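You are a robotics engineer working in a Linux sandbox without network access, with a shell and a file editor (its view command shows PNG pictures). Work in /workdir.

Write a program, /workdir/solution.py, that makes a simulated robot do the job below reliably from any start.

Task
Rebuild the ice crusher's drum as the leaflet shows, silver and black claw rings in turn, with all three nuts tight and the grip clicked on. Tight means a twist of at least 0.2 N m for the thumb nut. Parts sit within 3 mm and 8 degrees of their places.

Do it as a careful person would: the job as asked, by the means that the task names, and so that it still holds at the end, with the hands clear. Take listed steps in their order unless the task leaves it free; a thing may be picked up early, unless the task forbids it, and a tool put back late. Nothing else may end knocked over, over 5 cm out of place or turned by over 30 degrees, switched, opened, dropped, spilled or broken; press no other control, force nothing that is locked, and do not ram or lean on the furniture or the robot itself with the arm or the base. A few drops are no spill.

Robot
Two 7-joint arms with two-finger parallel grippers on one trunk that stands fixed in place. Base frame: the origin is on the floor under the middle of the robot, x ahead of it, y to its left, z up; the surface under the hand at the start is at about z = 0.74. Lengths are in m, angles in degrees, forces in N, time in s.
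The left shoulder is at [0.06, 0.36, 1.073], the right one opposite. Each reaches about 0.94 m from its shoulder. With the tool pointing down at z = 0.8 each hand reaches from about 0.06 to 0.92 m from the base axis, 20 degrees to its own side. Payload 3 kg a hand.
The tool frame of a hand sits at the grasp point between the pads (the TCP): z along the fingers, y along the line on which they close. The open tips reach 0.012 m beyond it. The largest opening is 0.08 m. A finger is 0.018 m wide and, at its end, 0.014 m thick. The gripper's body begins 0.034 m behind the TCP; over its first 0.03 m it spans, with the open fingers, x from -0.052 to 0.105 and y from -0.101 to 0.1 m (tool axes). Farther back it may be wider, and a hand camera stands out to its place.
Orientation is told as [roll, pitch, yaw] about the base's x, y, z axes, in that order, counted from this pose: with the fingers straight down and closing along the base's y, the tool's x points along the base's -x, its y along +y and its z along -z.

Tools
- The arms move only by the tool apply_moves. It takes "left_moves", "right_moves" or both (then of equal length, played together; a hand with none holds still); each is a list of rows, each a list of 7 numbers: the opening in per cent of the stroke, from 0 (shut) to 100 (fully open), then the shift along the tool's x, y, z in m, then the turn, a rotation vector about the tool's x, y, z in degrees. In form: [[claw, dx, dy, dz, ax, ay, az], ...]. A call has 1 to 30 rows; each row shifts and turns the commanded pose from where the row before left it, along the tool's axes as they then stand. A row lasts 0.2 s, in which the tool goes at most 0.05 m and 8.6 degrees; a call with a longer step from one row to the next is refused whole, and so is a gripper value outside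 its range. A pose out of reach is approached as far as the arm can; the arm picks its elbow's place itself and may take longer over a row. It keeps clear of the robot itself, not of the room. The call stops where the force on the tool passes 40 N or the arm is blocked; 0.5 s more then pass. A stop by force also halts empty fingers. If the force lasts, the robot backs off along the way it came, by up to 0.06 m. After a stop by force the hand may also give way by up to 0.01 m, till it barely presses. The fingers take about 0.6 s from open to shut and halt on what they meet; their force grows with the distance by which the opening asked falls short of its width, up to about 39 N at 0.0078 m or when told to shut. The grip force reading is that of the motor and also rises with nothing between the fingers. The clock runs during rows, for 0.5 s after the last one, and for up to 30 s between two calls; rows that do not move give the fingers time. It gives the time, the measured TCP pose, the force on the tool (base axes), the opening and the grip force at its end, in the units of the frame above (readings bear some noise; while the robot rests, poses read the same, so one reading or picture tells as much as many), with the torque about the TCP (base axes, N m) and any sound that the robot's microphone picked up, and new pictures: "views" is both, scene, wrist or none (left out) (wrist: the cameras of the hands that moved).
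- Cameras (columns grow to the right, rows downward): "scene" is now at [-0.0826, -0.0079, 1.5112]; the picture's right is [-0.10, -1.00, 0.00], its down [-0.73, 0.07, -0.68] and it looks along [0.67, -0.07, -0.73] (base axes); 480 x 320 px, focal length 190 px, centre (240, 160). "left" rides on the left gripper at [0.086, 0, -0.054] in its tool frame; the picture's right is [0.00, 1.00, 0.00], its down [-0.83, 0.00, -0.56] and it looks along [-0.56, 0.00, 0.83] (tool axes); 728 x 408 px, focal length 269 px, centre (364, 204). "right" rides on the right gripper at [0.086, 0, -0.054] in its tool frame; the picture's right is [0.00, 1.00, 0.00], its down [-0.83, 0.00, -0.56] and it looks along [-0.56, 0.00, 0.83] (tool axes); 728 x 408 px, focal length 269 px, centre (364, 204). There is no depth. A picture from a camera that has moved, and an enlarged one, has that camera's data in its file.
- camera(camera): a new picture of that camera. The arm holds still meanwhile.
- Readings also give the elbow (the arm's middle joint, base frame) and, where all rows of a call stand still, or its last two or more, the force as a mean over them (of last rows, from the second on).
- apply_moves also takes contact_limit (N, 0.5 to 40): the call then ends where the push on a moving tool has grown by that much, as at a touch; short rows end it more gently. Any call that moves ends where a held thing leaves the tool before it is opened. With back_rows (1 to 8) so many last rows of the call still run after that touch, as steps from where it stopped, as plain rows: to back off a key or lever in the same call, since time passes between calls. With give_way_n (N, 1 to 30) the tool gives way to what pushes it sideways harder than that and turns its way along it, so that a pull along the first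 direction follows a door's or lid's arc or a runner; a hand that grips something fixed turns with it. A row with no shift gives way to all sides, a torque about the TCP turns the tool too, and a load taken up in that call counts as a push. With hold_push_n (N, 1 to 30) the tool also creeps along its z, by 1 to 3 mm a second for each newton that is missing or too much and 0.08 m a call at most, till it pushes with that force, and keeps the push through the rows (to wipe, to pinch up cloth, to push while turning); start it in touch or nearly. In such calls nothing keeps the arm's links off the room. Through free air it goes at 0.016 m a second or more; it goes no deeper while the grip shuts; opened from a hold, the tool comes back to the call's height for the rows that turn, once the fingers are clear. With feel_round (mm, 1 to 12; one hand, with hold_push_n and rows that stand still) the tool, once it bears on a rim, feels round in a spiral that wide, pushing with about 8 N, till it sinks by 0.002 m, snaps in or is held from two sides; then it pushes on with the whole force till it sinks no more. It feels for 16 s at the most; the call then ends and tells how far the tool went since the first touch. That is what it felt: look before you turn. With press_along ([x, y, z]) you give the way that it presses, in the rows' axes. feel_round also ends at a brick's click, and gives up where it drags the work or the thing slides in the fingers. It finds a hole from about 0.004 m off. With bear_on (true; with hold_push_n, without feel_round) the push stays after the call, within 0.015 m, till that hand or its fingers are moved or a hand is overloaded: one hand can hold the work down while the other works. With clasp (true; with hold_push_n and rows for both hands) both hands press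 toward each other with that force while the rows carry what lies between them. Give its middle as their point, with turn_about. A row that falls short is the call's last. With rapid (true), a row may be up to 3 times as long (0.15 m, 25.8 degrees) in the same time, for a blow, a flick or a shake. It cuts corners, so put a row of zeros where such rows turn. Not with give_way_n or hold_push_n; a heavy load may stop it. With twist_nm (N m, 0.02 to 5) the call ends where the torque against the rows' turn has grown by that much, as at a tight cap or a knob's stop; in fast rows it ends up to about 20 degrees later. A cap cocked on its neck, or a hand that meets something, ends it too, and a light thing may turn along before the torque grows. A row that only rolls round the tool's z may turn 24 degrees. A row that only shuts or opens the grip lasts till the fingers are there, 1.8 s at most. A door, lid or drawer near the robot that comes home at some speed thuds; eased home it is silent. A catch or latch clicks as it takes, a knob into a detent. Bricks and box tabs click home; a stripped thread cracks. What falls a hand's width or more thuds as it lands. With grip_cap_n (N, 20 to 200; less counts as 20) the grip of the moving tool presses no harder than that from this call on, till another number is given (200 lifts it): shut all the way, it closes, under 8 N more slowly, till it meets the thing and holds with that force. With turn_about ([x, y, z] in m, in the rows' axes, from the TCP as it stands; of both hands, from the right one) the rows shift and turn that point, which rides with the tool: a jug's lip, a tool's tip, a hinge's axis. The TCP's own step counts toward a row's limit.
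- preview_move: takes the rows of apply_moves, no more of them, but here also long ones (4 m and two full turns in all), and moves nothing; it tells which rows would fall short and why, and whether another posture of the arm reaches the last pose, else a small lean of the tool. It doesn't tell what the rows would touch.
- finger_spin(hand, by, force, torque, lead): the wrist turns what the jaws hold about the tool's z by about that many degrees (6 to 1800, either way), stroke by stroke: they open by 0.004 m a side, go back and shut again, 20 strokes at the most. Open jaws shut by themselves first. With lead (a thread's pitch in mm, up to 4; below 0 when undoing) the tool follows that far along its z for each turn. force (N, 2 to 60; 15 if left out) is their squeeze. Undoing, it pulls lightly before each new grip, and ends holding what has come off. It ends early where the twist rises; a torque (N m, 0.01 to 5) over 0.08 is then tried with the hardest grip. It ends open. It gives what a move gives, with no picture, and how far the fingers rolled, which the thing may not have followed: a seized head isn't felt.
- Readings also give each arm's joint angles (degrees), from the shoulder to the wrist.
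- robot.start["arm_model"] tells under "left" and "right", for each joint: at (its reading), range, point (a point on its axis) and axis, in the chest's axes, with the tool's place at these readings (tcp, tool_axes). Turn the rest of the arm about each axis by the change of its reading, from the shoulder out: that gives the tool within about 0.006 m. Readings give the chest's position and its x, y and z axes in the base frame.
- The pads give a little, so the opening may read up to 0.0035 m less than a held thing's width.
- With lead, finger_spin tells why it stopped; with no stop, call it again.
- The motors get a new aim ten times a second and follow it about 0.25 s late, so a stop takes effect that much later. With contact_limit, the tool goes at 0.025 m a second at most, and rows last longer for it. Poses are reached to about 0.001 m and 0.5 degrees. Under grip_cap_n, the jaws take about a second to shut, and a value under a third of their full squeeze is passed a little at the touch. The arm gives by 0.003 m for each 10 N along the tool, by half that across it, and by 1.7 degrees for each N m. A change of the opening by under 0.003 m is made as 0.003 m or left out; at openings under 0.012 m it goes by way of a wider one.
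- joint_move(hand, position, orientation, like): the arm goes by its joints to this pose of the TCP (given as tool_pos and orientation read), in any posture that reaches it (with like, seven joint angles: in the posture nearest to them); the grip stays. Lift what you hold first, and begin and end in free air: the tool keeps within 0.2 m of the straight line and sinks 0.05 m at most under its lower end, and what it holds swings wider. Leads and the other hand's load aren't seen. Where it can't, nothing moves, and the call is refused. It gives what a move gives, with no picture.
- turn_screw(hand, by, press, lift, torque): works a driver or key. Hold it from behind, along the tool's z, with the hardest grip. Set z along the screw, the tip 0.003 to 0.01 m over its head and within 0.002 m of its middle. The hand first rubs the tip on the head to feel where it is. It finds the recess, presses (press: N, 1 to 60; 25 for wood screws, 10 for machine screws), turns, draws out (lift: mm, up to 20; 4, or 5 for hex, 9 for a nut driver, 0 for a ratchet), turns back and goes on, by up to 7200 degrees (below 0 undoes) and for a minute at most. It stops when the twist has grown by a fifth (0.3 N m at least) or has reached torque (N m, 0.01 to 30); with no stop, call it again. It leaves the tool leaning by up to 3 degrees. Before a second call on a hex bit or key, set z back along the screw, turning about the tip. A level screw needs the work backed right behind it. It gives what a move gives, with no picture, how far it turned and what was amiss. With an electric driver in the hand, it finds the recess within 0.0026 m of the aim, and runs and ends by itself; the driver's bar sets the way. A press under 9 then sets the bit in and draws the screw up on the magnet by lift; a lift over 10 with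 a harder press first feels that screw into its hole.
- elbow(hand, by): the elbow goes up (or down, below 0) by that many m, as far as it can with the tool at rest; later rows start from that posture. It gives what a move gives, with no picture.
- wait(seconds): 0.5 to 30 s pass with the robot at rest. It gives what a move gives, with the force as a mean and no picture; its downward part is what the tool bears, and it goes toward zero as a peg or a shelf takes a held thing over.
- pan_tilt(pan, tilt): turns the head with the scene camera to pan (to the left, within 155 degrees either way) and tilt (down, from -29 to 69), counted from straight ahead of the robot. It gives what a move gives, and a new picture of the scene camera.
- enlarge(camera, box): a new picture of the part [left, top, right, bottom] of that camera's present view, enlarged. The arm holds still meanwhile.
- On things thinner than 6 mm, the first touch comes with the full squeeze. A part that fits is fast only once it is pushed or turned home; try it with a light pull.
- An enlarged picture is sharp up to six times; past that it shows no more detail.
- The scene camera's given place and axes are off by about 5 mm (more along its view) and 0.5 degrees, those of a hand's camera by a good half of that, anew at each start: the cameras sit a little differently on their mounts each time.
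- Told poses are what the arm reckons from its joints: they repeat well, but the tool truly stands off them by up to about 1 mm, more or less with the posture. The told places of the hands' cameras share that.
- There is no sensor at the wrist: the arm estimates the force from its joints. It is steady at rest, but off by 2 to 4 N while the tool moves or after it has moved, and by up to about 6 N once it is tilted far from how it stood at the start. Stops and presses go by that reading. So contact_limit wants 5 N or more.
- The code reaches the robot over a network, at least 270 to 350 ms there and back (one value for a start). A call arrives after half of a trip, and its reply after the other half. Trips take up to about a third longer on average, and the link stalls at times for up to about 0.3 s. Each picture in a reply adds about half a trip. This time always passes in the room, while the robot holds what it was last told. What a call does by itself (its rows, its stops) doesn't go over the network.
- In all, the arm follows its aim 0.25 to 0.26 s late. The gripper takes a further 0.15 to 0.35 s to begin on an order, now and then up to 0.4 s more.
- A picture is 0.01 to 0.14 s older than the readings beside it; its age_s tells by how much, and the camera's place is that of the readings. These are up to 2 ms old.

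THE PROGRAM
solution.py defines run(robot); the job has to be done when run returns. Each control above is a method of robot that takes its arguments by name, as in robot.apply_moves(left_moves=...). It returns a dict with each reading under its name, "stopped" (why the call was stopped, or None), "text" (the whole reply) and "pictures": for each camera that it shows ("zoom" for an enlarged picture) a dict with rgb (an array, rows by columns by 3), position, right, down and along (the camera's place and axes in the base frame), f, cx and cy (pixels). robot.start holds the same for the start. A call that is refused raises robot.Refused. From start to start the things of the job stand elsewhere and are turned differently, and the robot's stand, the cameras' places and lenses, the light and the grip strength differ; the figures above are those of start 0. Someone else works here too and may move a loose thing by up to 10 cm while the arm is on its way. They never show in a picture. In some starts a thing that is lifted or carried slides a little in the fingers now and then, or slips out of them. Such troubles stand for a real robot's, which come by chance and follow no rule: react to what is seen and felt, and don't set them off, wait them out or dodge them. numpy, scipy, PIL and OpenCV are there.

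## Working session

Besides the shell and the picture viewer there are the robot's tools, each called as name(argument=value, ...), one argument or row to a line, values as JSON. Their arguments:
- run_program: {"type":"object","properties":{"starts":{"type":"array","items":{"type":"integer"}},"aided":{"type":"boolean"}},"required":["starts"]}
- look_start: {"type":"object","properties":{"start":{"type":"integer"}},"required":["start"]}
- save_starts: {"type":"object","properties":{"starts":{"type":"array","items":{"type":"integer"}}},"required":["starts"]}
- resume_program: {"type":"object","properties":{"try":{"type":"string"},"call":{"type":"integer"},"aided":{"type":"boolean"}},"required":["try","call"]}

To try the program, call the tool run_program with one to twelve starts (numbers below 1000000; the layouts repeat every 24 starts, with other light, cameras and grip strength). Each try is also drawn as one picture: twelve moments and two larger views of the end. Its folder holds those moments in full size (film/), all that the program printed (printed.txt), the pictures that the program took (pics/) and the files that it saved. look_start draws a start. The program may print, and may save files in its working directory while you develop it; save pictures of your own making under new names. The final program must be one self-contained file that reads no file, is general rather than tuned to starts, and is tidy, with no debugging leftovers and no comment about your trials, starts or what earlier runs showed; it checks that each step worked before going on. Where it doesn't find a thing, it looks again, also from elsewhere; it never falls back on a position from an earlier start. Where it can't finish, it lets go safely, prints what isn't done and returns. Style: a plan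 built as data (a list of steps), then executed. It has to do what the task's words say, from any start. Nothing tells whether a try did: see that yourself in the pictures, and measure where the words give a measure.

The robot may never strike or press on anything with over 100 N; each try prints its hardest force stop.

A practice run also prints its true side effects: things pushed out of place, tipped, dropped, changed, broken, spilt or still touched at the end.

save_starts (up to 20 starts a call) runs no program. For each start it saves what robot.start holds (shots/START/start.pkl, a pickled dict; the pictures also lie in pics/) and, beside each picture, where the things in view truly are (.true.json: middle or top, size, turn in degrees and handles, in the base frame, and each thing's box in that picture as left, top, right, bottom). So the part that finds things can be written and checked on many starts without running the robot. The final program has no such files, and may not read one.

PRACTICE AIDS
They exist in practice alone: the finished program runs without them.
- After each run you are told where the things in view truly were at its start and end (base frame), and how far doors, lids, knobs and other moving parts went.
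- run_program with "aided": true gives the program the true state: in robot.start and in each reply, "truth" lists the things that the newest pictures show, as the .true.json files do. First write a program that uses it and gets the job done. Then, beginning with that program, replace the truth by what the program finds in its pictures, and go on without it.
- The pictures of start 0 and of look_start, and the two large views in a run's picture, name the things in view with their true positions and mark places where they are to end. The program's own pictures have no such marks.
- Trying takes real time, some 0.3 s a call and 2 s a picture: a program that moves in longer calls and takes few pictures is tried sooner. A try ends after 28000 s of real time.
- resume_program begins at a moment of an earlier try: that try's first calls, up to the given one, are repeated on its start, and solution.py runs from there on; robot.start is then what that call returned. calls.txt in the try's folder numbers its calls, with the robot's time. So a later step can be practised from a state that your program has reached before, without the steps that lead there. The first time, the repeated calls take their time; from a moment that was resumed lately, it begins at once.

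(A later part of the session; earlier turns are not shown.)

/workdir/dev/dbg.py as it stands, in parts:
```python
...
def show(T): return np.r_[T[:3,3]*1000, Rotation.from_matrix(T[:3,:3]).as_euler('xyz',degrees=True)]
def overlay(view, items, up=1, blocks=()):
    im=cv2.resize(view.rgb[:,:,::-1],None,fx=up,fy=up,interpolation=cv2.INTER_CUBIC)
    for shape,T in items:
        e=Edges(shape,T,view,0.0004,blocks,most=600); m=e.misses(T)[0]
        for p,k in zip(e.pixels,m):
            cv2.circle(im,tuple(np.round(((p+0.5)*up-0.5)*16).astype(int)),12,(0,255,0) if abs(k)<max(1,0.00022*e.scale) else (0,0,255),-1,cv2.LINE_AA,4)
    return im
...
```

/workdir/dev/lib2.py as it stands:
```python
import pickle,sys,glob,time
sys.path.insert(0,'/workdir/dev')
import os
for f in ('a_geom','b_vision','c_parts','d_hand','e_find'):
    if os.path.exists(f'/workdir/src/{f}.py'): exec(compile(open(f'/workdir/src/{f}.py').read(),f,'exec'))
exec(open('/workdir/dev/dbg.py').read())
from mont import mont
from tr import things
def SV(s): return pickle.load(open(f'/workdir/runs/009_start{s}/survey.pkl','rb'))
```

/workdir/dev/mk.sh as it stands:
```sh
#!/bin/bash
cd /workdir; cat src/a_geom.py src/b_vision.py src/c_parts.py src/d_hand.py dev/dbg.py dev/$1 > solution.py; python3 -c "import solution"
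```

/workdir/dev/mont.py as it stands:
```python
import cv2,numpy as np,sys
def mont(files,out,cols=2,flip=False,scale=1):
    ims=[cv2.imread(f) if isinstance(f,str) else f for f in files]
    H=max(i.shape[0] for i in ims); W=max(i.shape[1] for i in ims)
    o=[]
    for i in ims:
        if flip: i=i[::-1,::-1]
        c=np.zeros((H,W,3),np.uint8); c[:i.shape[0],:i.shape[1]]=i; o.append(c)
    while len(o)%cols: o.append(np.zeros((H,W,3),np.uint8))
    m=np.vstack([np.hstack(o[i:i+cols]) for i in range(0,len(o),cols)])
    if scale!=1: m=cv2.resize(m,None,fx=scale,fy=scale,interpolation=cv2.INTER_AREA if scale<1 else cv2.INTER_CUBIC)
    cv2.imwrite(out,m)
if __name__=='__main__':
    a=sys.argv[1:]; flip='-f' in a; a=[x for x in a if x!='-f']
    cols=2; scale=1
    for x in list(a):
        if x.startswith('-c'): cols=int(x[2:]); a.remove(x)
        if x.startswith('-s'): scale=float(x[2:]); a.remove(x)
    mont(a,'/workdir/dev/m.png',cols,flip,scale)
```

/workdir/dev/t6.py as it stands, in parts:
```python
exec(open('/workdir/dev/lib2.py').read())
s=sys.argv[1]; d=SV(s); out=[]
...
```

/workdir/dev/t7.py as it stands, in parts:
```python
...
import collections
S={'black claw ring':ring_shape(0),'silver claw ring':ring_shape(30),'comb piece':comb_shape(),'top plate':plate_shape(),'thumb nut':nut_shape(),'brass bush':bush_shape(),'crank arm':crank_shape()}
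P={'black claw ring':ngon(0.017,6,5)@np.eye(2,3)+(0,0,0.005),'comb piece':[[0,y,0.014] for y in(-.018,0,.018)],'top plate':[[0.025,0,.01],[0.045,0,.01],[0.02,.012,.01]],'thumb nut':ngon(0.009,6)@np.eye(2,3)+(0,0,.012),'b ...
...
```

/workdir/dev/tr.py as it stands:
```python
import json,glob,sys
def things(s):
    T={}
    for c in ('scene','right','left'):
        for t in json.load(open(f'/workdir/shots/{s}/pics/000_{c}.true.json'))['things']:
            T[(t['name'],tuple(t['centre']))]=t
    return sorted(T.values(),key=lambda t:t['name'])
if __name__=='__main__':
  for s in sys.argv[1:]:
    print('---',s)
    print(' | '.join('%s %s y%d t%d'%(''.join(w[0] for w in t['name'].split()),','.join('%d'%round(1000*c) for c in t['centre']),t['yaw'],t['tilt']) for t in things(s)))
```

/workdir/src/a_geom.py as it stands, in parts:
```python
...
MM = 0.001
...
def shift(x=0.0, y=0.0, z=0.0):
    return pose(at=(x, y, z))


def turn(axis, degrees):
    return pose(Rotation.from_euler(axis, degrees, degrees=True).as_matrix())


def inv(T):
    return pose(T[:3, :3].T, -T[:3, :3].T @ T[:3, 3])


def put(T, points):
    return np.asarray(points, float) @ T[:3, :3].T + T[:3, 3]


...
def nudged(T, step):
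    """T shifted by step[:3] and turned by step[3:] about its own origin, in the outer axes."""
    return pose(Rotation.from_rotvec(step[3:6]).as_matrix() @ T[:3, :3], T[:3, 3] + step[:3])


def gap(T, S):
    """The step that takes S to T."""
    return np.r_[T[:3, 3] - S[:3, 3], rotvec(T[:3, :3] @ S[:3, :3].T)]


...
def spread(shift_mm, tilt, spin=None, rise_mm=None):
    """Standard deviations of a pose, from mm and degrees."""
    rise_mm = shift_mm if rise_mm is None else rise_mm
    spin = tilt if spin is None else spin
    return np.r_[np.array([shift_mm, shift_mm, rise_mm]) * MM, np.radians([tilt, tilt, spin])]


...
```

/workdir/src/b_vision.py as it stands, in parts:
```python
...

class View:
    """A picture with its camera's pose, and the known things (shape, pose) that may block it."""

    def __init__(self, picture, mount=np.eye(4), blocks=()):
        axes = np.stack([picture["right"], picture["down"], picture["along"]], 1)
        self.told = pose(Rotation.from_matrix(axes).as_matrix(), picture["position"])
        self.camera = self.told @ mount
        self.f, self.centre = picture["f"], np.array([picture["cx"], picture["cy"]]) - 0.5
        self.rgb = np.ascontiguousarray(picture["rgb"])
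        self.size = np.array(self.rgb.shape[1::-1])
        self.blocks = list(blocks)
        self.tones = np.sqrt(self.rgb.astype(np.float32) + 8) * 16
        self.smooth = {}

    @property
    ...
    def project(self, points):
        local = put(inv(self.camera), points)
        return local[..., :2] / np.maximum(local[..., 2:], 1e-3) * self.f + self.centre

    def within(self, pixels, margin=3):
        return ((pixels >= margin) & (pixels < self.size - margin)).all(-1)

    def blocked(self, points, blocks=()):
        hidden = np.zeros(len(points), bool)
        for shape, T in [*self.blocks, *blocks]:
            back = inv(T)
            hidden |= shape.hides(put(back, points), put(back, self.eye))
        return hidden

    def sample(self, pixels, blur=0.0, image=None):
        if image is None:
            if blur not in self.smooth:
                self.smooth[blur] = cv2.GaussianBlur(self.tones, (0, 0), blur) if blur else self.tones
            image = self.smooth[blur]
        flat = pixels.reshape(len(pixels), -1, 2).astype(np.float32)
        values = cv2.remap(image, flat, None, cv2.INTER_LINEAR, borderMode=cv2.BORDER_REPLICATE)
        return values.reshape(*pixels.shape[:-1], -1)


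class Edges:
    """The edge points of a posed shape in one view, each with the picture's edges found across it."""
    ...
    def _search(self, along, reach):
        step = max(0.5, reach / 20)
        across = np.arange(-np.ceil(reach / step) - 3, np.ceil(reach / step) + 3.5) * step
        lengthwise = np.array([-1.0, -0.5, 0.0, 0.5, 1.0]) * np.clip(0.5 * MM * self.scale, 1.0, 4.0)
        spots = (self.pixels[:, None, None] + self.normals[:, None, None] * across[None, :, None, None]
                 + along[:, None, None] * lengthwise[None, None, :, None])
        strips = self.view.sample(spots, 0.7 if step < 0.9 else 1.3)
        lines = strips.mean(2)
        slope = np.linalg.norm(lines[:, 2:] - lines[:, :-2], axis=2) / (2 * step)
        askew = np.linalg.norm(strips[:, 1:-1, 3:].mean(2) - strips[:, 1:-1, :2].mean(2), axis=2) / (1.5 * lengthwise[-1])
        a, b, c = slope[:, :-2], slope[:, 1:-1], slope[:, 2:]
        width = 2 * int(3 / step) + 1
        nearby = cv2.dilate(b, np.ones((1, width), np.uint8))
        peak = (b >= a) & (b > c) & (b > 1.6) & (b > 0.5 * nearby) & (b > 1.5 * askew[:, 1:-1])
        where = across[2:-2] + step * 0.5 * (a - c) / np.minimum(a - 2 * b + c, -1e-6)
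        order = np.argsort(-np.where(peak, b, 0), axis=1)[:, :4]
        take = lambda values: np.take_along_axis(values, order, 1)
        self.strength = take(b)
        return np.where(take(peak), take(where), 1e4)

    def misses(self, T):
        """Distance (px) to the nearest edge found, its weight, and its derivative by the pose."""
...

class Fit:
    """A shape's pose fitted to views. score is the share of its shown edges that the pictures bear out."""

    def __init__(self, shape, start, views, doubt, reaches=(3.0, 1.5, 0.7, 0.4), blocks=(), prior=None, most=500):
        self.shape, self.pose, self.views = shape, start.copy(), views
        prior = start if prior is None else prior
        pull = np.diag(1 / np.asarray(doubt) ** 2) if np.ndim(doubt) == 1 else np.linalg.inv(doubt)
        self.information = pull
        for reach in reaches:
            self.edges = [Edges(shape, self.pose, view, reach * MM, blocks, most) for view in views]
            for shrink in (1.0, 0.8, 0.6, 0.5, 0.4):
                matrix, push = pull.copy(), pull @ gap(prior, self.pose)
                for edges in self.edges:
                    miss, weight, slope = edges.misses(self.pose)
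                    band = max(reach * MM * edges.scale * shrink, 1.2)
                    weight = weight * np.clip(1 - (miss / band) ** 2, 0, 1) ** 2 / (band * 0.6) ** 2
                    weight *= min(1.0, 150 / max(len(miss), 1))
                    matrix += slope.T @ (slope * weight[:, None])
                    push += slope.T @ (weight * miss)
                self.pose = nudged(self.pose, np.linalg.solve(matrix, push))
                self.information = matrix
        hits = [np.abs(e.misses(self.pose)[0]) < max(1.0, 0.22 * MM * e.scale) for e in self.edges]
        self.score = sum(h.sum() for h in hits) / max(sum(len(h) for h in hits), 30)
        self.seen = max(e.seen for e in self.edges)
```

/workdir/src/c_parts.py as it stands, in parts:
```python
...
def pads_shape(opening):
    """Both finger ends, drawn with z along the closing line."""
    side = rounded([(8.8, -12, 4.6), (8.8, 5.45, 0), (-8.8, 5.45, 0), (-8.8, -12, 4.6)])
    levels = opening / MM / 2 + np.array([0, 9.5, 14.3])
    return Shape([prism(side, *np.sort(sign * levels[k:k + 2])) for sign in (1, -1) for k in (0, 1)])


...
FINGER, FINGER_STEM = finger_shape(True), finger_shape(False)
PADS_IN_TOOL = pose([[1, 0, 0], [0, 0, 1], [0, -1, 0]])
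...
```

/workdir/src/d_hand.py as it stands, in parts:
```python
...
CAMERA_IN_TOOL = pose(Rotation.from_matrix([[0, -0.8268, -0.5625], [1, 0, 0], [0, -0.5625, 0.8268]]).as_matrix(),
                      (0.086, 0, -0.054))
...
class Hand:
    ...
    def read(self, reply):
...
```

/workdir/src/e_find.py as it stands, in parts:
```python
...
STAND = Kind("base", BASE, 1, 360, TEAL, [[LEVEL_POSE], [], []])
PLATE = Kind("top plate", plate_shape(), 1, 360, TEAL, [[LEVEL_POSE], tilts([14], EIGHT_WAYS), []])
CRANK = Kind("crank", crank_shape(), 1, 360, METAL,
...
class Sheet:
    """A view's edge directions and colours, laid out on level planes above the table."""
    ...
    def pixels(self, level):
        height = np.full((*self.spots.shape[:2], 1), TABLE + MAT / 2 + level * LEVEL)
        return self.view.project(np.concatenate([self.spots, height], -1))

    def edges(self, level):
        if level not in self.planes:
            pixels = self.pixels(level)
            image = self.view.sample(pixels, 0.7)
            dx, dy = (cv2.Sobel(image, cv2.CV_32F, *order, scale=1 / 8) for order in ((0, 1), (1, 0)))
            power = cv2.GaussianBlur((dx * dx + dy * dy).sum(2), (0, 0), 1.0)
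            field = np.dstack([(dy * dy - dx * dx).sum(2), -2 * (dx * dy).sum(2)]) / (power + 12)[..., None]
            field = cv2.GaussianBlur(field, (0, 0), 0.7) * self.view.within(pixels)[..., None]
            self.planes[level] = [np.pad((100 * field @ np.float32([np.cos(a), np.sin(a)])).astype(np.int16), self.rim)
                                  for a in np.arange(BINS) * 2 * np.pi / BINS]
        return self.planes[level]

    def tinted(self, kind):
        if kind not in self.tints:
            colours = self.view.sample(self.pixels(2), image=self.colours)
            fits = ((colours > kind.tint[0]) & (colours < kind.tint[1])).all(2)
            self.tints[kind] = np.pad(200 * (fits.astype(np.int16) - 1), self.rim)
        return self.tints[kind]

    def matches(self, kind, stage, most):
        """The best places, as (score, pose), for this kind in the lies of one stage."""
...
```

View /workdir/dev/m.png

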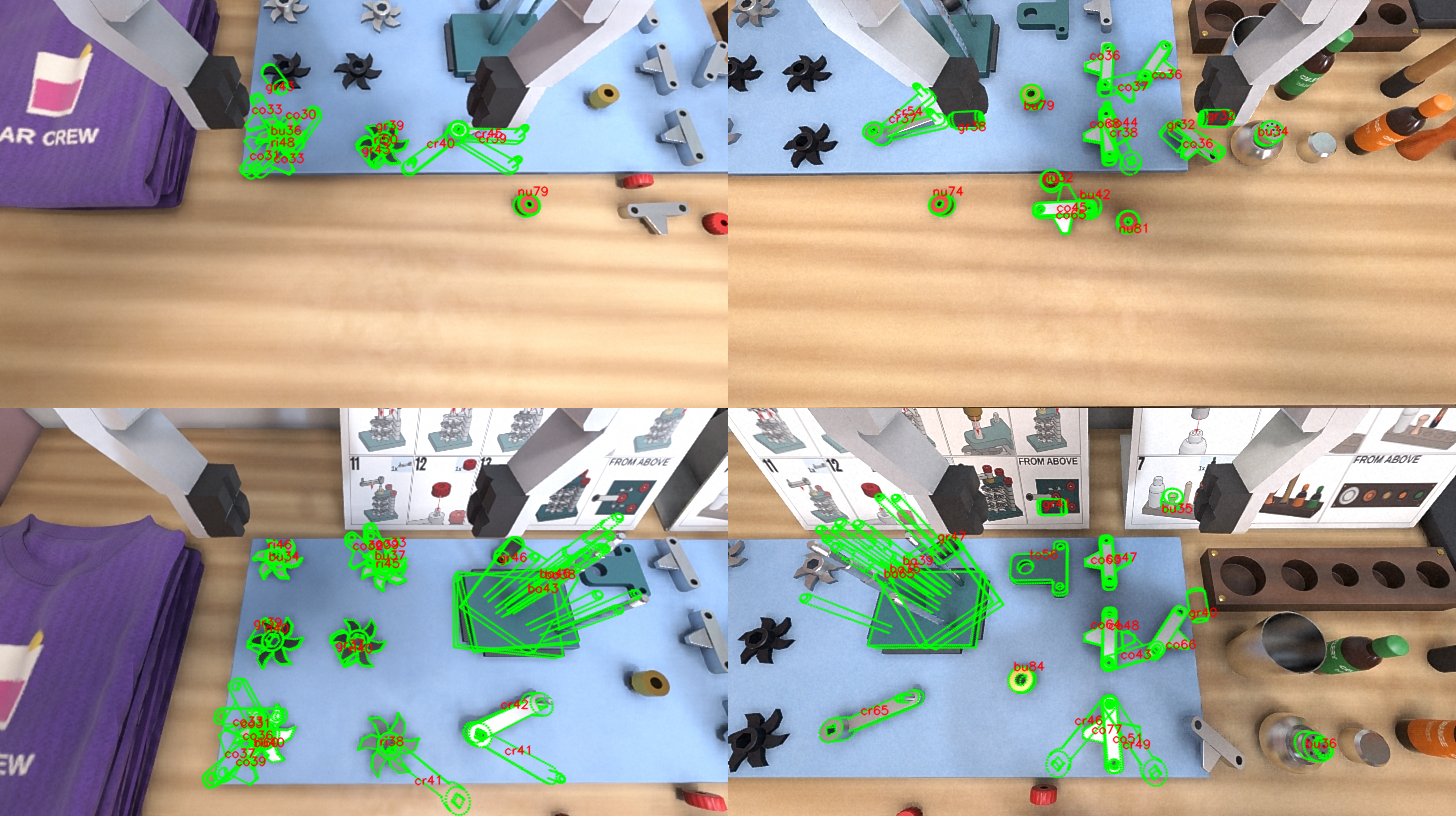

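```bash
cd /workdir && cat > dev/t8.py <<'E'
exec(open('/workdir/dev/lib2.py').read())
NAMES={'black claw ring':RING,'silver claw ring':RING,'comb piece':COMB,'top plate':PLATE,'thumb nut':NUT,'brass bush':BUSH,'crank arm':CRANK}
def views_of(s):
    d=SV(s); V={}
    for k,p in d.items():
        if 'pad' in k: continue
        v=View(p); v.tool=v.told@inv(CAMERA_IN_TOOL); v.blocks=[(FINGER,v.tool@turn('z',a)@shift(y=p['w']/2)) for a in (0,180)]; v.side=k[0]; V[k]=v
    return V
def best_views(V,T,shape,n=3):
    c=put(T,shape.middle); ok=[v for v in V if v.within(v.project(c),15) and not v.blocked(c[None])[0]]
    return sorted(ok,key=lambda v:np.linalg.norm(v.eye-c)**2/v.f)[:n]
for s in sys.argv[2:]:
    V=views_of(s); t=time.time(); tr=things(s); res={K:[] for K in KINDS}
    for k in ('lw1','rw1','lw2','rw2'):
        v=V[k]; c=v.eye; sh=Sheet(v,(c[0]-0.14,c[1]-0.3),(c[0]+0.29,c[1]+0.3))
        for K in KINDS:
            for sc,T in sh.matches(K,0,K.count+1):
                res[K].append((sc,T,k))
    t1=time.time()-t; print('--',s)
    for K in KINDS:
        line=K.name+': '; done=[]
        for sc,T,k in sorted(res[K],key=lambda x:-x[0])[:2*K.count+3]:
            if any(np.linalg.norm(put(T,K.shape.middle)-q)<0.012 for q in done): continue
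            vs=best_views([v for n,v in V.items() if n[0]==k[0] and n[1] in sys.argv[1]],T,K.shape)
            if not vs: continue
            f=Fit(K.shape,T,vs,spread(5,6,6,6),reaches=(5,3,2,1.2),most=150)
            c=put(f.pose,K.shape.middle); tt=[x for x in tr if NAMES[x['name']] is K and np.linalg.norm(c-x['centre'])<0.012]
            if f.score>0.6: done.append(c)
            line+='%s%d/%d '%('*' if tt else '',sc*100,f.score*100)
        print(line)
    print('%.1f %.1f'%(t1,time.time()-t))
E
python3 dev/t8.py w 0 1 2 3; echo; python3 dev/t8.py wz 0 1 2 3
```

```text
-- 0
base: 47/48 43/30 37/21 31/14 18/15 
top plate: *49/44 30/28 26/19 26/18 19/24 
crank: 47/27 *46/51 *46/89 *43/27 42/35 
comb: *65/84 *65/66 *63/78 58/57 *57/73 *53/68 52/56 *47/82 45/33 45/66 40/69 36/20 35/16 
ring: *42/64 *38/63 *36/66 *36/62 *33/61 27/27 26/33 *25/59 25/20 25/14 25/26 25/27 25/23 
nut: *91/67 79/96 76/94 
grip: 48/46 46/50 46/48 46/46 42/34 
bush: *64/75 53/44 *51/56 49/69 37/23 
4.0 6.2
-- 1
base: 65/40 46/39 43/32 39/18 
top plate: *56/87 28/31 28/23 27/20 15/23 
crank: 65/63 49/23 45/19 *42/35 
comb: *77/86 *66/82 *65/89 *64/82 *63/84 51/66 48/61 47/69 45/68 39/25 39/18 37/13 37/29 
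ring: *60/65 *50/43 *48/36 *46/69 *45/66 *40/62 *40/68 *38/61 29/21 *28/26 27/22 27/28 *26/35 25/22 25/24 
nut: 81/95 *79/91 32/46 18/33 18/39 
grip: 47/54 46/87 43/36 43/39 41/40 
bush: *84/86 42/30 40/36 37/52 
3.6 5.8
-- 2
base: 52/44 41/28 39/34 30/14 26/20 
top plate: *64/80 34/25 30/26 25/28 
crank: *55/76 53/31 49/26 42/17 42/24 
comb: *69/79 *65/73 *64/76 *63/79 *58/49 *57/76 *57/78 56/59 52/63 44/43 42/61 
ring: *51/70 *43/43 *42/54 *42/42 *40/41 *40/67 *36/58 29/24 28/25 27/20 27/22 *26/73 26/24 24/21 24/16 
nut: *76/87 70/86 46/62 27/39 20/68 15/21 
grip: 54/65 49/36 43/43 41/26 40/33 
bush: *86/51 *78/52 53/35 44/15 39/44 
4.6 7.1
-- 3
base: 53/41 52/44 39/31 34/11 
top plate: *62/73 32/24 31/27 25/20 18/23 
crank: *53/69 50/24 46/35 45/25 44/28 
comb: *77/81 *69/69 *65/80 *64/71 58/54 *57/82 57/65 54/61 52/52 43/70 41/19 
ring: *47/69 *46/69 *43/74 *42/69 *35/70 *32/76 29/20 26/26 26/18 25/18 24/21 24/15 24/18 
nut: 85/85 *69/88 68/73 27/62 22/40 
grip: 46/60 45/38 40/13 38/24 
bush: *78/87 50/46 45/61 43/44 36/34 
3.7 5.6

-- 0
base: 47/48 43/33 37/20 31/14 18/15 
top plate: *49/85 30/33 26/18 26/18 19/21 
crank: 47/25 *46/43 46/41 43/25 42/33 
comb: *65/84 *65/77 *63/92 58/67 *57/80 *53/79 52/72 *47/86 45/34 45/68 40/47 36/22 35/18 
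ring: *42/65 *38/62 *36/69 *36/66 *33/72 27/28 26/29 *25/29 25/18 25/14 25/28 25/27 25/26 
nut: *91/72 79/95 76/94 
grip: 48/44 46/49 46/40 46/45 42/31 
bush: *64/75 53/43 *51/52 49/67 37/25 
3.6 6.0
-- 1
base: 65/45 46/46 43/28 39/21 
top plate: *56/88 28/28 28/22 27/18 15/23 
crank: *65/66 49/22 45/14 
comb: *77/87 *66/85 *65/88 *64/80 *63/85 51/66 48/67 47/69 45/71 39/23 39/17 37/14 37/25 
ring: *60/58 *50/40 *48/37 *46/70 *45/69 *40/79 *40/71 *38/56 29/19 *28/18 27/24 27/26 *26/23 25/19 25/24 
nut: 81/93 *79/89 32/50 18/29 18/44 
grip: 47/55 46/86 43/36 43/31 41/40 
bush: *84/83 42/30 40/34 37/55 
3.7 6.0
-- 2
base: 52/40 41/34 39/34 30/14 26/18 
top plate: *64/81 34/24 30/22 25/32 
crank: *55/80 53/33 49/25 42/16 42/24 
comb: *69/87 *65/79 *64/77 *63/81 *58/59 *57/86 *57/79 56/60 52/67 *50/49 44/54 
ring: *51/71 *43/26 *42/73 *42/55 *40/62 *40/87 *36/71 29/22 28/25 27/21 27/19 26/21 24/20 24/16 
nut: *76/88 70/83 46/59 37/56 27/44 20/73 15/34 
grip: 54/69 49/37 43/52 41/22 40/34 
bush: *86/47 *78/43 53/35 44/16 39/40 
3.5 5.9
-- 3
base: 53/42 52/44 39/30 34/12 
top plate: *62/80 32/24 31/22 25/22 18/20 
crank: *53/66 50/20 46/37 45/25 44/26 
comb: *77/75 *69/81 *65/79 *64/71 58/57 *57/84 57/66 54/60 52/60 43/70 41/19 
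ring: *47/68 *46/67 *43/86 *42/69 *35/75 *32/71 29/21 26/25 26/17 25/19 24/21 24/15 24/16 
nut: 85/87 *69/88 68/75 27/62 22/35 
grip: 46/67 45/38 40/13 38/20 
bush: *78/88 50/46 45/56 43/44 36/32 
3.6 5.8
```

```bash
cd /workdir && cat >> dev/lib2.py <<'E'
NAMES={'black claw ring':RING,'silver claw ring':RING,'comb piece':COMB,'top plate':PLATE,'thumb nut':NUT,'brass bush':BUSH,'crank arm':CRANK}
def views_of(s):
    d=SV(s); V={}
    for k,p in d.items():
        if 'pad' in k: continue
        v=View(p); v.tool=v.told@inv(CAMERA_IN_TOOL); v.blocks=[(FINGER,v.tool@turn('z',a)@shift(y=p['w']/2)) for a in (0,180)]; v.side=k[0]; V[k]=v
    return V
def true_pose(t):
    sh=SILVER if t['name'].startswith('silver') else NAMES[t['name']].shape; R=turn('z',t['yaw'])
    return sh,shift(*(np.array(t['centre'])-put(R,sh.middle)))@R
E
cat > dev/t9.py <<'E'
exec(open('/workdir/dev/lib2.py').read())
for s in sys.argv[1:]:
    V=views_of(s); tr=[true_pose(t) for t in things(s) if t['tilt']<1]
    for k in ('lw0','lw1','lw2','lw3','lz1','rw0','rw1','rw2','rw3','rz1'):
        v=V[k]; f0=v.f
        for reach in (5,4,3,2,2,1.5,1.2,1.2):
            H=np.diag(1/np.r_[spread(5,1),0.0001]**2); g=-H@np.r_[gap(v.camera,v.told),v.f/f0-1]; n=[]
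            for sh,T in tr:
                e=Edges(sh,T,v,reach*MM,most=150); m,w,J=e.misses(T)
                if not len(m): continue
                band=max(reach*MM*e.scale*0.7,1.2); w=w*np.clip(1-(m/band)**2,0,1)**2/(0.6*band)**2
                A=np.c_[-J[:,:3],-np.cross(put(T,e.points)-v.eye,J[:,:3]),((e.pixels-v.centre)*e.normals).sum(1)]
                H=H+A.T@(A*w[:,None]); g=g+A.T@(w*m); n+=list(np.abs(m)<1)
            x=np.linalg.solve(H,g); v.camera=nudged(v.camera,x); v.f*=1+x[6]
        print(s,k,show(inv(v.told)@v.camera),'%.2f'%np.mean(n),len(n))
E
python3 dev/t9.py 0 2 3
```

```text
0 lw0 [ 1.84 -5.81  3.77 -0.88 -0.11  0.17] 0.44 1200
0 lw1 [ 5.08 -2.57  3.16 -0.29 -0.53  0.13] 0.38 1471
0 lw2 [ 5.8   3.21  2.4   0.78 -0.68 -0.2 ] 0.43 1175
0 lw3 [ 2.62  4.89  1.88  1.09 -0.12  0.  ] 0.56 898
0 lz1 [ 3.92  6.34  2.75  1.3  -0.38 -0.07] 0.63 574
0 rw0 [ 1.61  4.06  0.77  0.51 -0.1  -0.25] 0.39 1790
0 rw1 [-0.3   6.83 -2.01  1.01  0.01 -0.1 ] 0.31 1748
0 rw2 [ 4.99  7.77 -0.02  1.03 -0.63 -0.24] 0.39 1776
0 rw3 [ 1.44  1.   -0.44 -0.05 -0.05 -0.02] 0.34 1632
0 rz1 [ 4.93  0.98 -0.3   0.24 -0.76 -0.44] 0.30 1034
2 lw0 [-0.97  2.05  4.93  0.15 -0.11 -0.19] 0.73 1846
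2 lw1 [-2.52 -0.05  4.22 -0.17  0.12 -0.18] 0.62 1825
2 lw2 [-0.67  1.81  1.06  0.23  0.01  0.14] 0.26 1775
2 lw3 [-2.81  2.5   2.16  0.31  0.1   0.24] 0.41 1473
2 lz1 [-4.72  5.59  0.02  0.76  0.54 -0.15] 0.33 736
2 rw0 [ 0.35  2.93  2.79  0.24  0.13 -0.18] 0.76 1410
2 rw1 [-0.6   3.78  3.08  0.31  0.24 -0.24] 0.72 1650
2 rw2 [-0.22  1.59  4.47 -0.01  0.25 -0.14] 0.76 1200
2 rw3 [ 1.7   2.86  3.35  0.19 -0.1  -0.18] 0.79 1023
2 rz1 [ 1.56  3.25  3.86  0.27 -0.07 -0.18] 0.81 1017
3 lw0 [-2.14 -3.4  -1.13 -0.06  0.2  -0.23] 0.36 1445
3 lw1 [-2.24 -3.84 -1.5  -0.09  0.23 -0.13] 0.36 1835
3 lw2 [-0.08 -3.98 -2.84 -0.24  0.09 -0.11] 0.49 1062
3 lw3 [-1.33 -3.25 -3.62 -0.27  0.33 -0.17] 0.33 920
3 lz1 [-2.26 -0.87 -1.76 -0.22  0.47 -0.45] 0.21 647
3 rw0 [ 2.66 -0.48 -7.39  0.13 -0.51 -0.24] 0.50 1742
3 rw1 [ 2.43 -0.47 -7.44  0.13 -0.52 -0.24] 0.51 1790
3 rw2 [ 2.51 -5.4  -5.32 -0.69 -0.48 -0.05] 0.49 1152
3 rw3 [ 2.08 -4.43 -4.15 -0.6  -0.42  0.15] 0.39 1076
3 rz1 [-8.01 -2.32 -2.33 -0.16  1.31 -0.21] 0.52 585
```

```bash
cd /workdir && cat >> dev/t9.py <<'E'
        if k in('lw2','rw2'): out.append(overlay(v,tr,2)[:560,250:1250])
mont(out,'dev/m.png',2,True,0.8)
E
sed -i 's/^for s in sys.argv/out=[]\nfor s in sys.argv/' dev/t9.py; python3 dev/t9.py 0 3 >/dev/null
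```

```text
(no output)
```

View /workdir/dev/m.png

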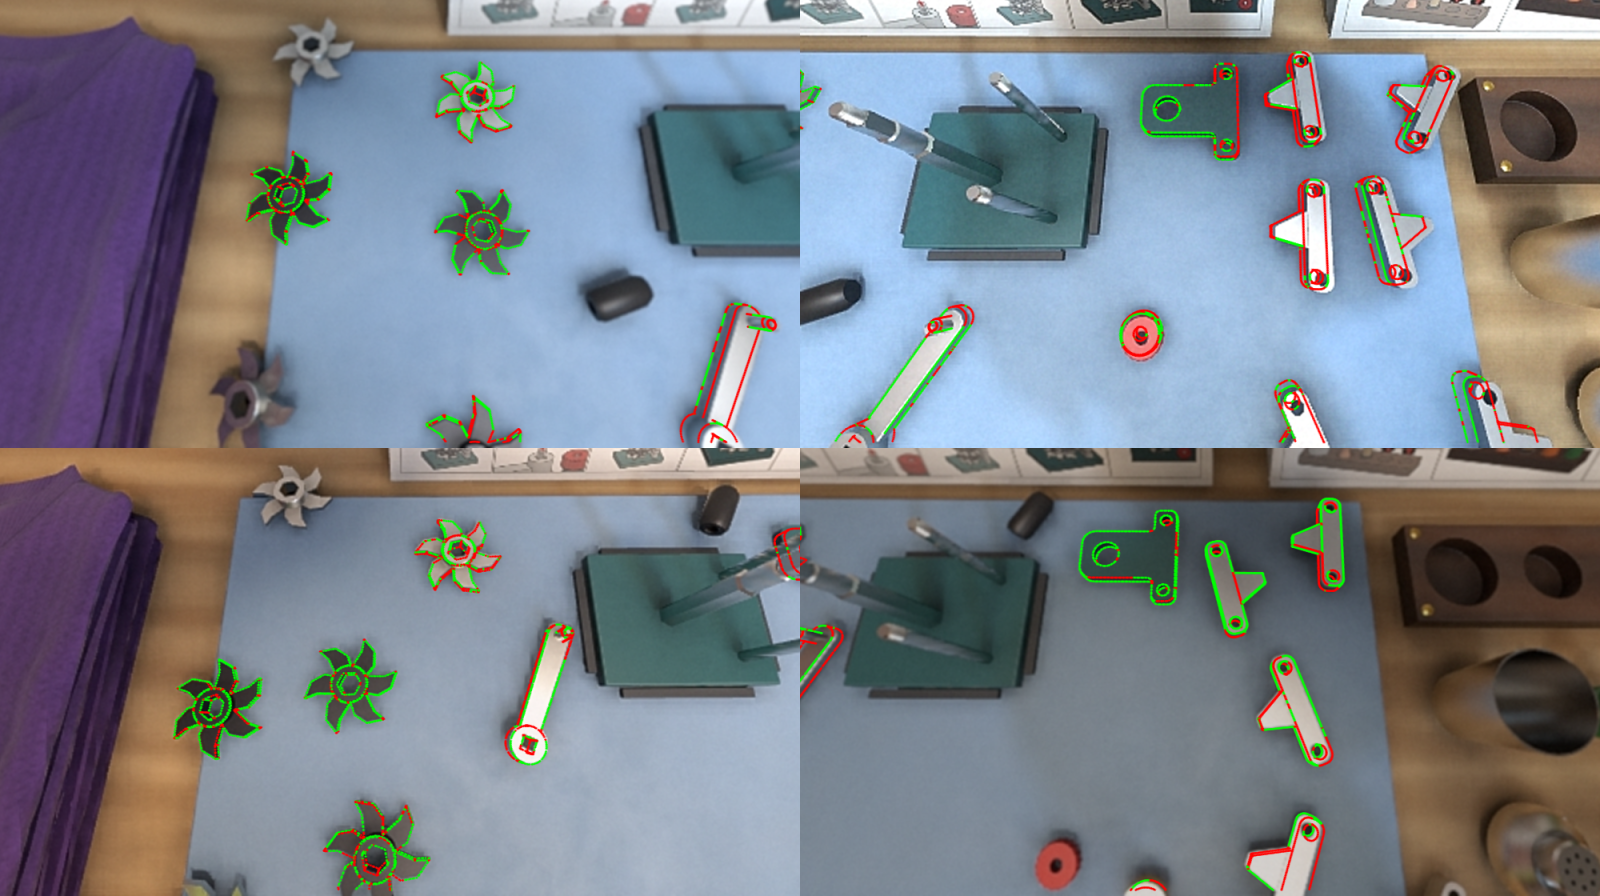

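```bash
cd /workdir && python3 - <<'E'
s=open('src/b_vision.py').read()
s=s.replace('''    def sample(self, pixels, blur=0.0, image=None):
        if image is None:
            if blur not in self.smooth:
                self.smooth[blur] = cv2.GaussianBlur(self.tones, (0, 0), blur) if blur else self.tones
            image = self.smooth[blur]
        flat = pixels.reshape(len(pixels), -1, 2).astype(np.float32)
        values = cv2.remap(image, flat, None, cv2.INTER_LINEAR, borderMode=cv2.BORDER_REPLICATE)
        return values.reshape(*pixels.shape[:-1], -1)
''','''    def smooth(self, blur):
        if blur not in self.blurred:
            self.blurred[blur] = cv2.GaussianBlur(self.tones, (0, 0), blur)
        return self.blurred[blur]

    def grain(self, blur):
        if blur not in self.grains:
            self.grains[blur] = edge_field(self.smooth(0.7), blur)
        return self.grains[blur]
''')
s=s.replace("        self.smooth = {}\n","        self.blurred, self.grains = {}, {}\n")
s=s.replace("self.view.sample(spots, 0.7 if step < 0.9 else 1.3)","sample(self.view.smooth(0.7 if step < 0.9 else 1.3), spots)")
s=s.replace('''class View:''','''def sample(image, pixels):
    flat = pixels.reshape(len(pixels), -1, 2).astype(np.float32)
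    values = cv2.remap(image, flat, None, cv2.INTER_LINEAR, borderMode=cv2.BORDER_REPLICATE)
    return values.reshape(*pixels.shape[:-1], -1)


def edge_field(image, blur):
    """Cosine and sine of twice the edges' normal direction, of length 1 on a clear edge and 0 on none."""
    dx, dy = (cv2.Sobel(image, cv2.CV_32F, *order, scale=1 / 8) for order in ((1, 0), (0, 1)))
    power = cv2.GaussianBlur((dx * dx + dy * dy).sum(2), (0, 0), 1.0)
    field = np.dstack([(dx * dx - dy * dy).sum(2), 2 * (dx * dy).sum(2)]) / (power + 12)[..., None]
    return cv2.GaussianBlur(field, (0, 0), blur)


class View:''')
s=s.replace('''class Fit:
''','''def aligned(shape, T, views, ranges, blocks=(), step=1.0):
    """T shifted, by up to the ranges (mm) along the outer axes, to where the views show its edges best."""
    axes = [np.linspace(-r, r, 2 * int(np.ceil(r / step)) + 1) for r in ranges]
    shifts = np.stack(np.meshgrid(*axes), -1).reshape(-1, 3) * MM
    merit = -0.02 * ((shifts / (np.array(ranges) * MM + 1e-9)) ** 2).sum(1)
    for view in views:
        edges = Edges(shape, T, view, 0, blocks, 90)
        if len(edges.pixels):
            middle = put(T, shape.middle)
            moves = view.project(middle + shifts) - view.project(middle)
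            field = sample(view.grain(max(0.5, round(step * MM * edges.scale) / 2)), edges.pixels[:, None] + moves)
            nx, ny = edges.normals.T[..., None]
            merit += (field[..., 0] * (nx * nx - ny * ny) + field[..., 1] * 2 * nx * ny).mean(0) / len(views)
    return shift(*shifts[merit.argmax()]) @ T


class Fit:
''')
open('src/b_vision.py','w').write(s)
s=open('src/e_find.py').read()
a=s.index("            image = self.view.sample(pixels, 0.7)"); b=s.index("            self.planes[level] = [")
s=s[:a]+"            field = edge_field(sample(self.view.smooth(0.7), pixels), 0.7) * self.view.within(pixels)[..., None]\n"+s[b:]
s=s.replace("np.float32([np.cos(a), np.sin(a)])","np.float32([np.cos(a), -np.sin(a)])")
s=s.replace("self.view.sample(self.pixels(2), image=self.colours)","sample(self.colours, self.pixels(2))")
open('src/e_find.py','w').write(s)
E
cat > dev/t10.py <<'E'
exec(open('/workdir/dev/lib2.py').read())
out=[]; M={}
for s in range(12):
    d=SV(s)
    for h in 'lr':
        r=[]
        for k in ('pad1','pad0'):
            p=d[h+k]; v=View(p); v.camera=CAMERA_IN_TOOL.copy(); v.blocks=[(FINGER_STEM,turn('z',a)@shift(y=p['w']/2)) for a in (0,180)]
            P=pads_shape(p['w']); T=PADS_IN_TOOL
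            fs=[Fit(P,aligned(P,shift(*(CAMERA_IN_TOOL[:3,2]*dz*MM))@T,[v],(8,8,0),step=0.5),[v],spread(4,0.3),prior=T,most=300,reaches=(1.5,.7,.4)) for dz in (-9,-6,-3,0,3,6,9)]
            f=max(fs,key=lambda f:f.score)
            m=inv(CAMERA_IN_TOOL)@T@inv(f.pose)@CAMERA_IN_TOOL; r.append((m,f))
            if s in (0,3): out.append(overlay(v,[(P,f.pose)]))
        M[s,h]=r[0][0]
        print(s,h,'%.2f %.2f'%(d[h+'pad1']['w']*1000,d[h+'pad0']['w']*1000),show(r[0][0]),'%.2f %.2f'%(r[0][1].score,r[1][1].score),gap(r[0][1].pose,r[1][1].pose)[:3]*1000)
pickle.dump(M,open('dev/mounts.pkl','wb'))
mont(out,'dev/m.png',2,True)
E
python3 dev/t10.py
```

```text
0 l 80.00 19.80 [ 0.62 -0.41  3.03  0.06  0.1  -0.18] 0.64 0.74 [-0.35  0.07  0.17]
0 r 79.70 19.50 [ 3.93  1.12  4.69  0.01 -0.21 -0.17] 0.70 0.82 [-0.23 -0.01  0.12]
1 l 79.90 20.00 [-1.83  3.29  6.51  0.02 -0.11 -0.04] 0.72 0.70 [ 0.51  0.08 -0.36]
1 r 79.60 19.40 [-0.83  0.8   1.97  0.03  0.23  0.05] 0.65 0.86 [-0.36  0.11  0.04]
2 l 80.00 19.80 [-2.55  1.65  5.52  0.11  0.04 -0.26] 0.72 0.74 [ 0.28  0.05 -0.18]
2 r 80.00 19.80 [-1.55  1.59  3.3   0.06  0.09 -0.18] 0.65 0.71 [ 0.29 -0.02 -0.22]
3 l 79.80 20.20 [ 0.28 -3.08 -1.67  0.03  0.2   0.08] 0.76 0.88 [-0.4   0.04  0.2 ]
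3 r 80.00 19.80 [ 0.57 -1.54 -7.46 -0.13 -0.18 -0.09] 0.58 0.66 [ 0.28 -0.   -0.22]
4 l 79.60 20.30 [ 2.39 -2.38 -2.46  0.21  0.15 -0.03] 0.66 0.73 [ 0.61  0.1  -0.53]
4 r 80.00 20.30 [-0.52 -0.35  4.78  0.13 -0.03  0.13] 0.43 0.78 [ 0.53 -0.35 -0.34]
5 l 80.00 20.30 [-0.44 -0.05  0.21  0.17  0.13 -0.29] 0.78 0.80 [-0.1   0.07  0.05]
5 r 80.00 20.70 [-4.91 -2.41 -0.81  0.1   0.22  0.09] 0.52 0.79 [-0.3   0.54  0.2 ]
6 l 80.00 20.30 [  0.47  -3.8  -10.65  -0.1    0.17  -0.07] 0.47 0.76 [-4.76 -2.09  3.77]
6 r 80.00 20.30 [ 2.28  0.33  5.18  0.15 -0.08  0.12] 0.71 0.74 [ 0.09 -0.   -0.06]
7 l 79.90 20.20 [-0.15 -1.38  2.26 -0.04  0.29  0.03] 0.76 0.78 [ 0.48  0.04 -0.35]
7 r 79.90 20.20 [-0.75  1.27 -3.16 -0.15  0.06  0.08] 0.64 0.71 [ 0.48 -0.   -0.38]
8 l 80.10 19.80 [-1.92  1.63  3.83  0.2   0.27 -0.18] 0.71 0.74 [ 0.19  0.03 -0.09]
8 r 80.10 19.80 [ 0.71 -0.88 -0.37 -0.04 -0.05 -0.05] 0.81 0.79 [ 0.26  0.02 -0.14]
9 l 80.00 20.50 [ 2.45 -0.6  -0.82 -0.05  0.27 -0.05] 0.75 0.82 [ 0.23  0.02 -0.17]
9 r 80.00 19.90 [ 1.65  3.27  4.    0.14  0.13 -0.17] 0.67 0.75 [ 0.02 -0.03 -0.01]
10 l 80.10 20.20 [2.33 2.01 0.84 0.03 0.23 0.13] 0.51 0.77 [-0.57 -0.33  0.54]
10 r 79.40 20.50 [-2.63  0.01 -2.1   0.04 -0.18 -0.25] 0.69 0.75 [ 0.36  0.03 -0.23]
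11 l 80.00 20.20 [ 0.1  -1.87 -7.54  0.03  0.01 -0.06] 0.45 0.70 [0.11 0.03 0.97]
11 r 80.00 20.20 [ 0.51  0.53  2.83  0.09 -0.18 -0.13] 0.70 0.78 [ 0.32  0.02 -0.21]
```

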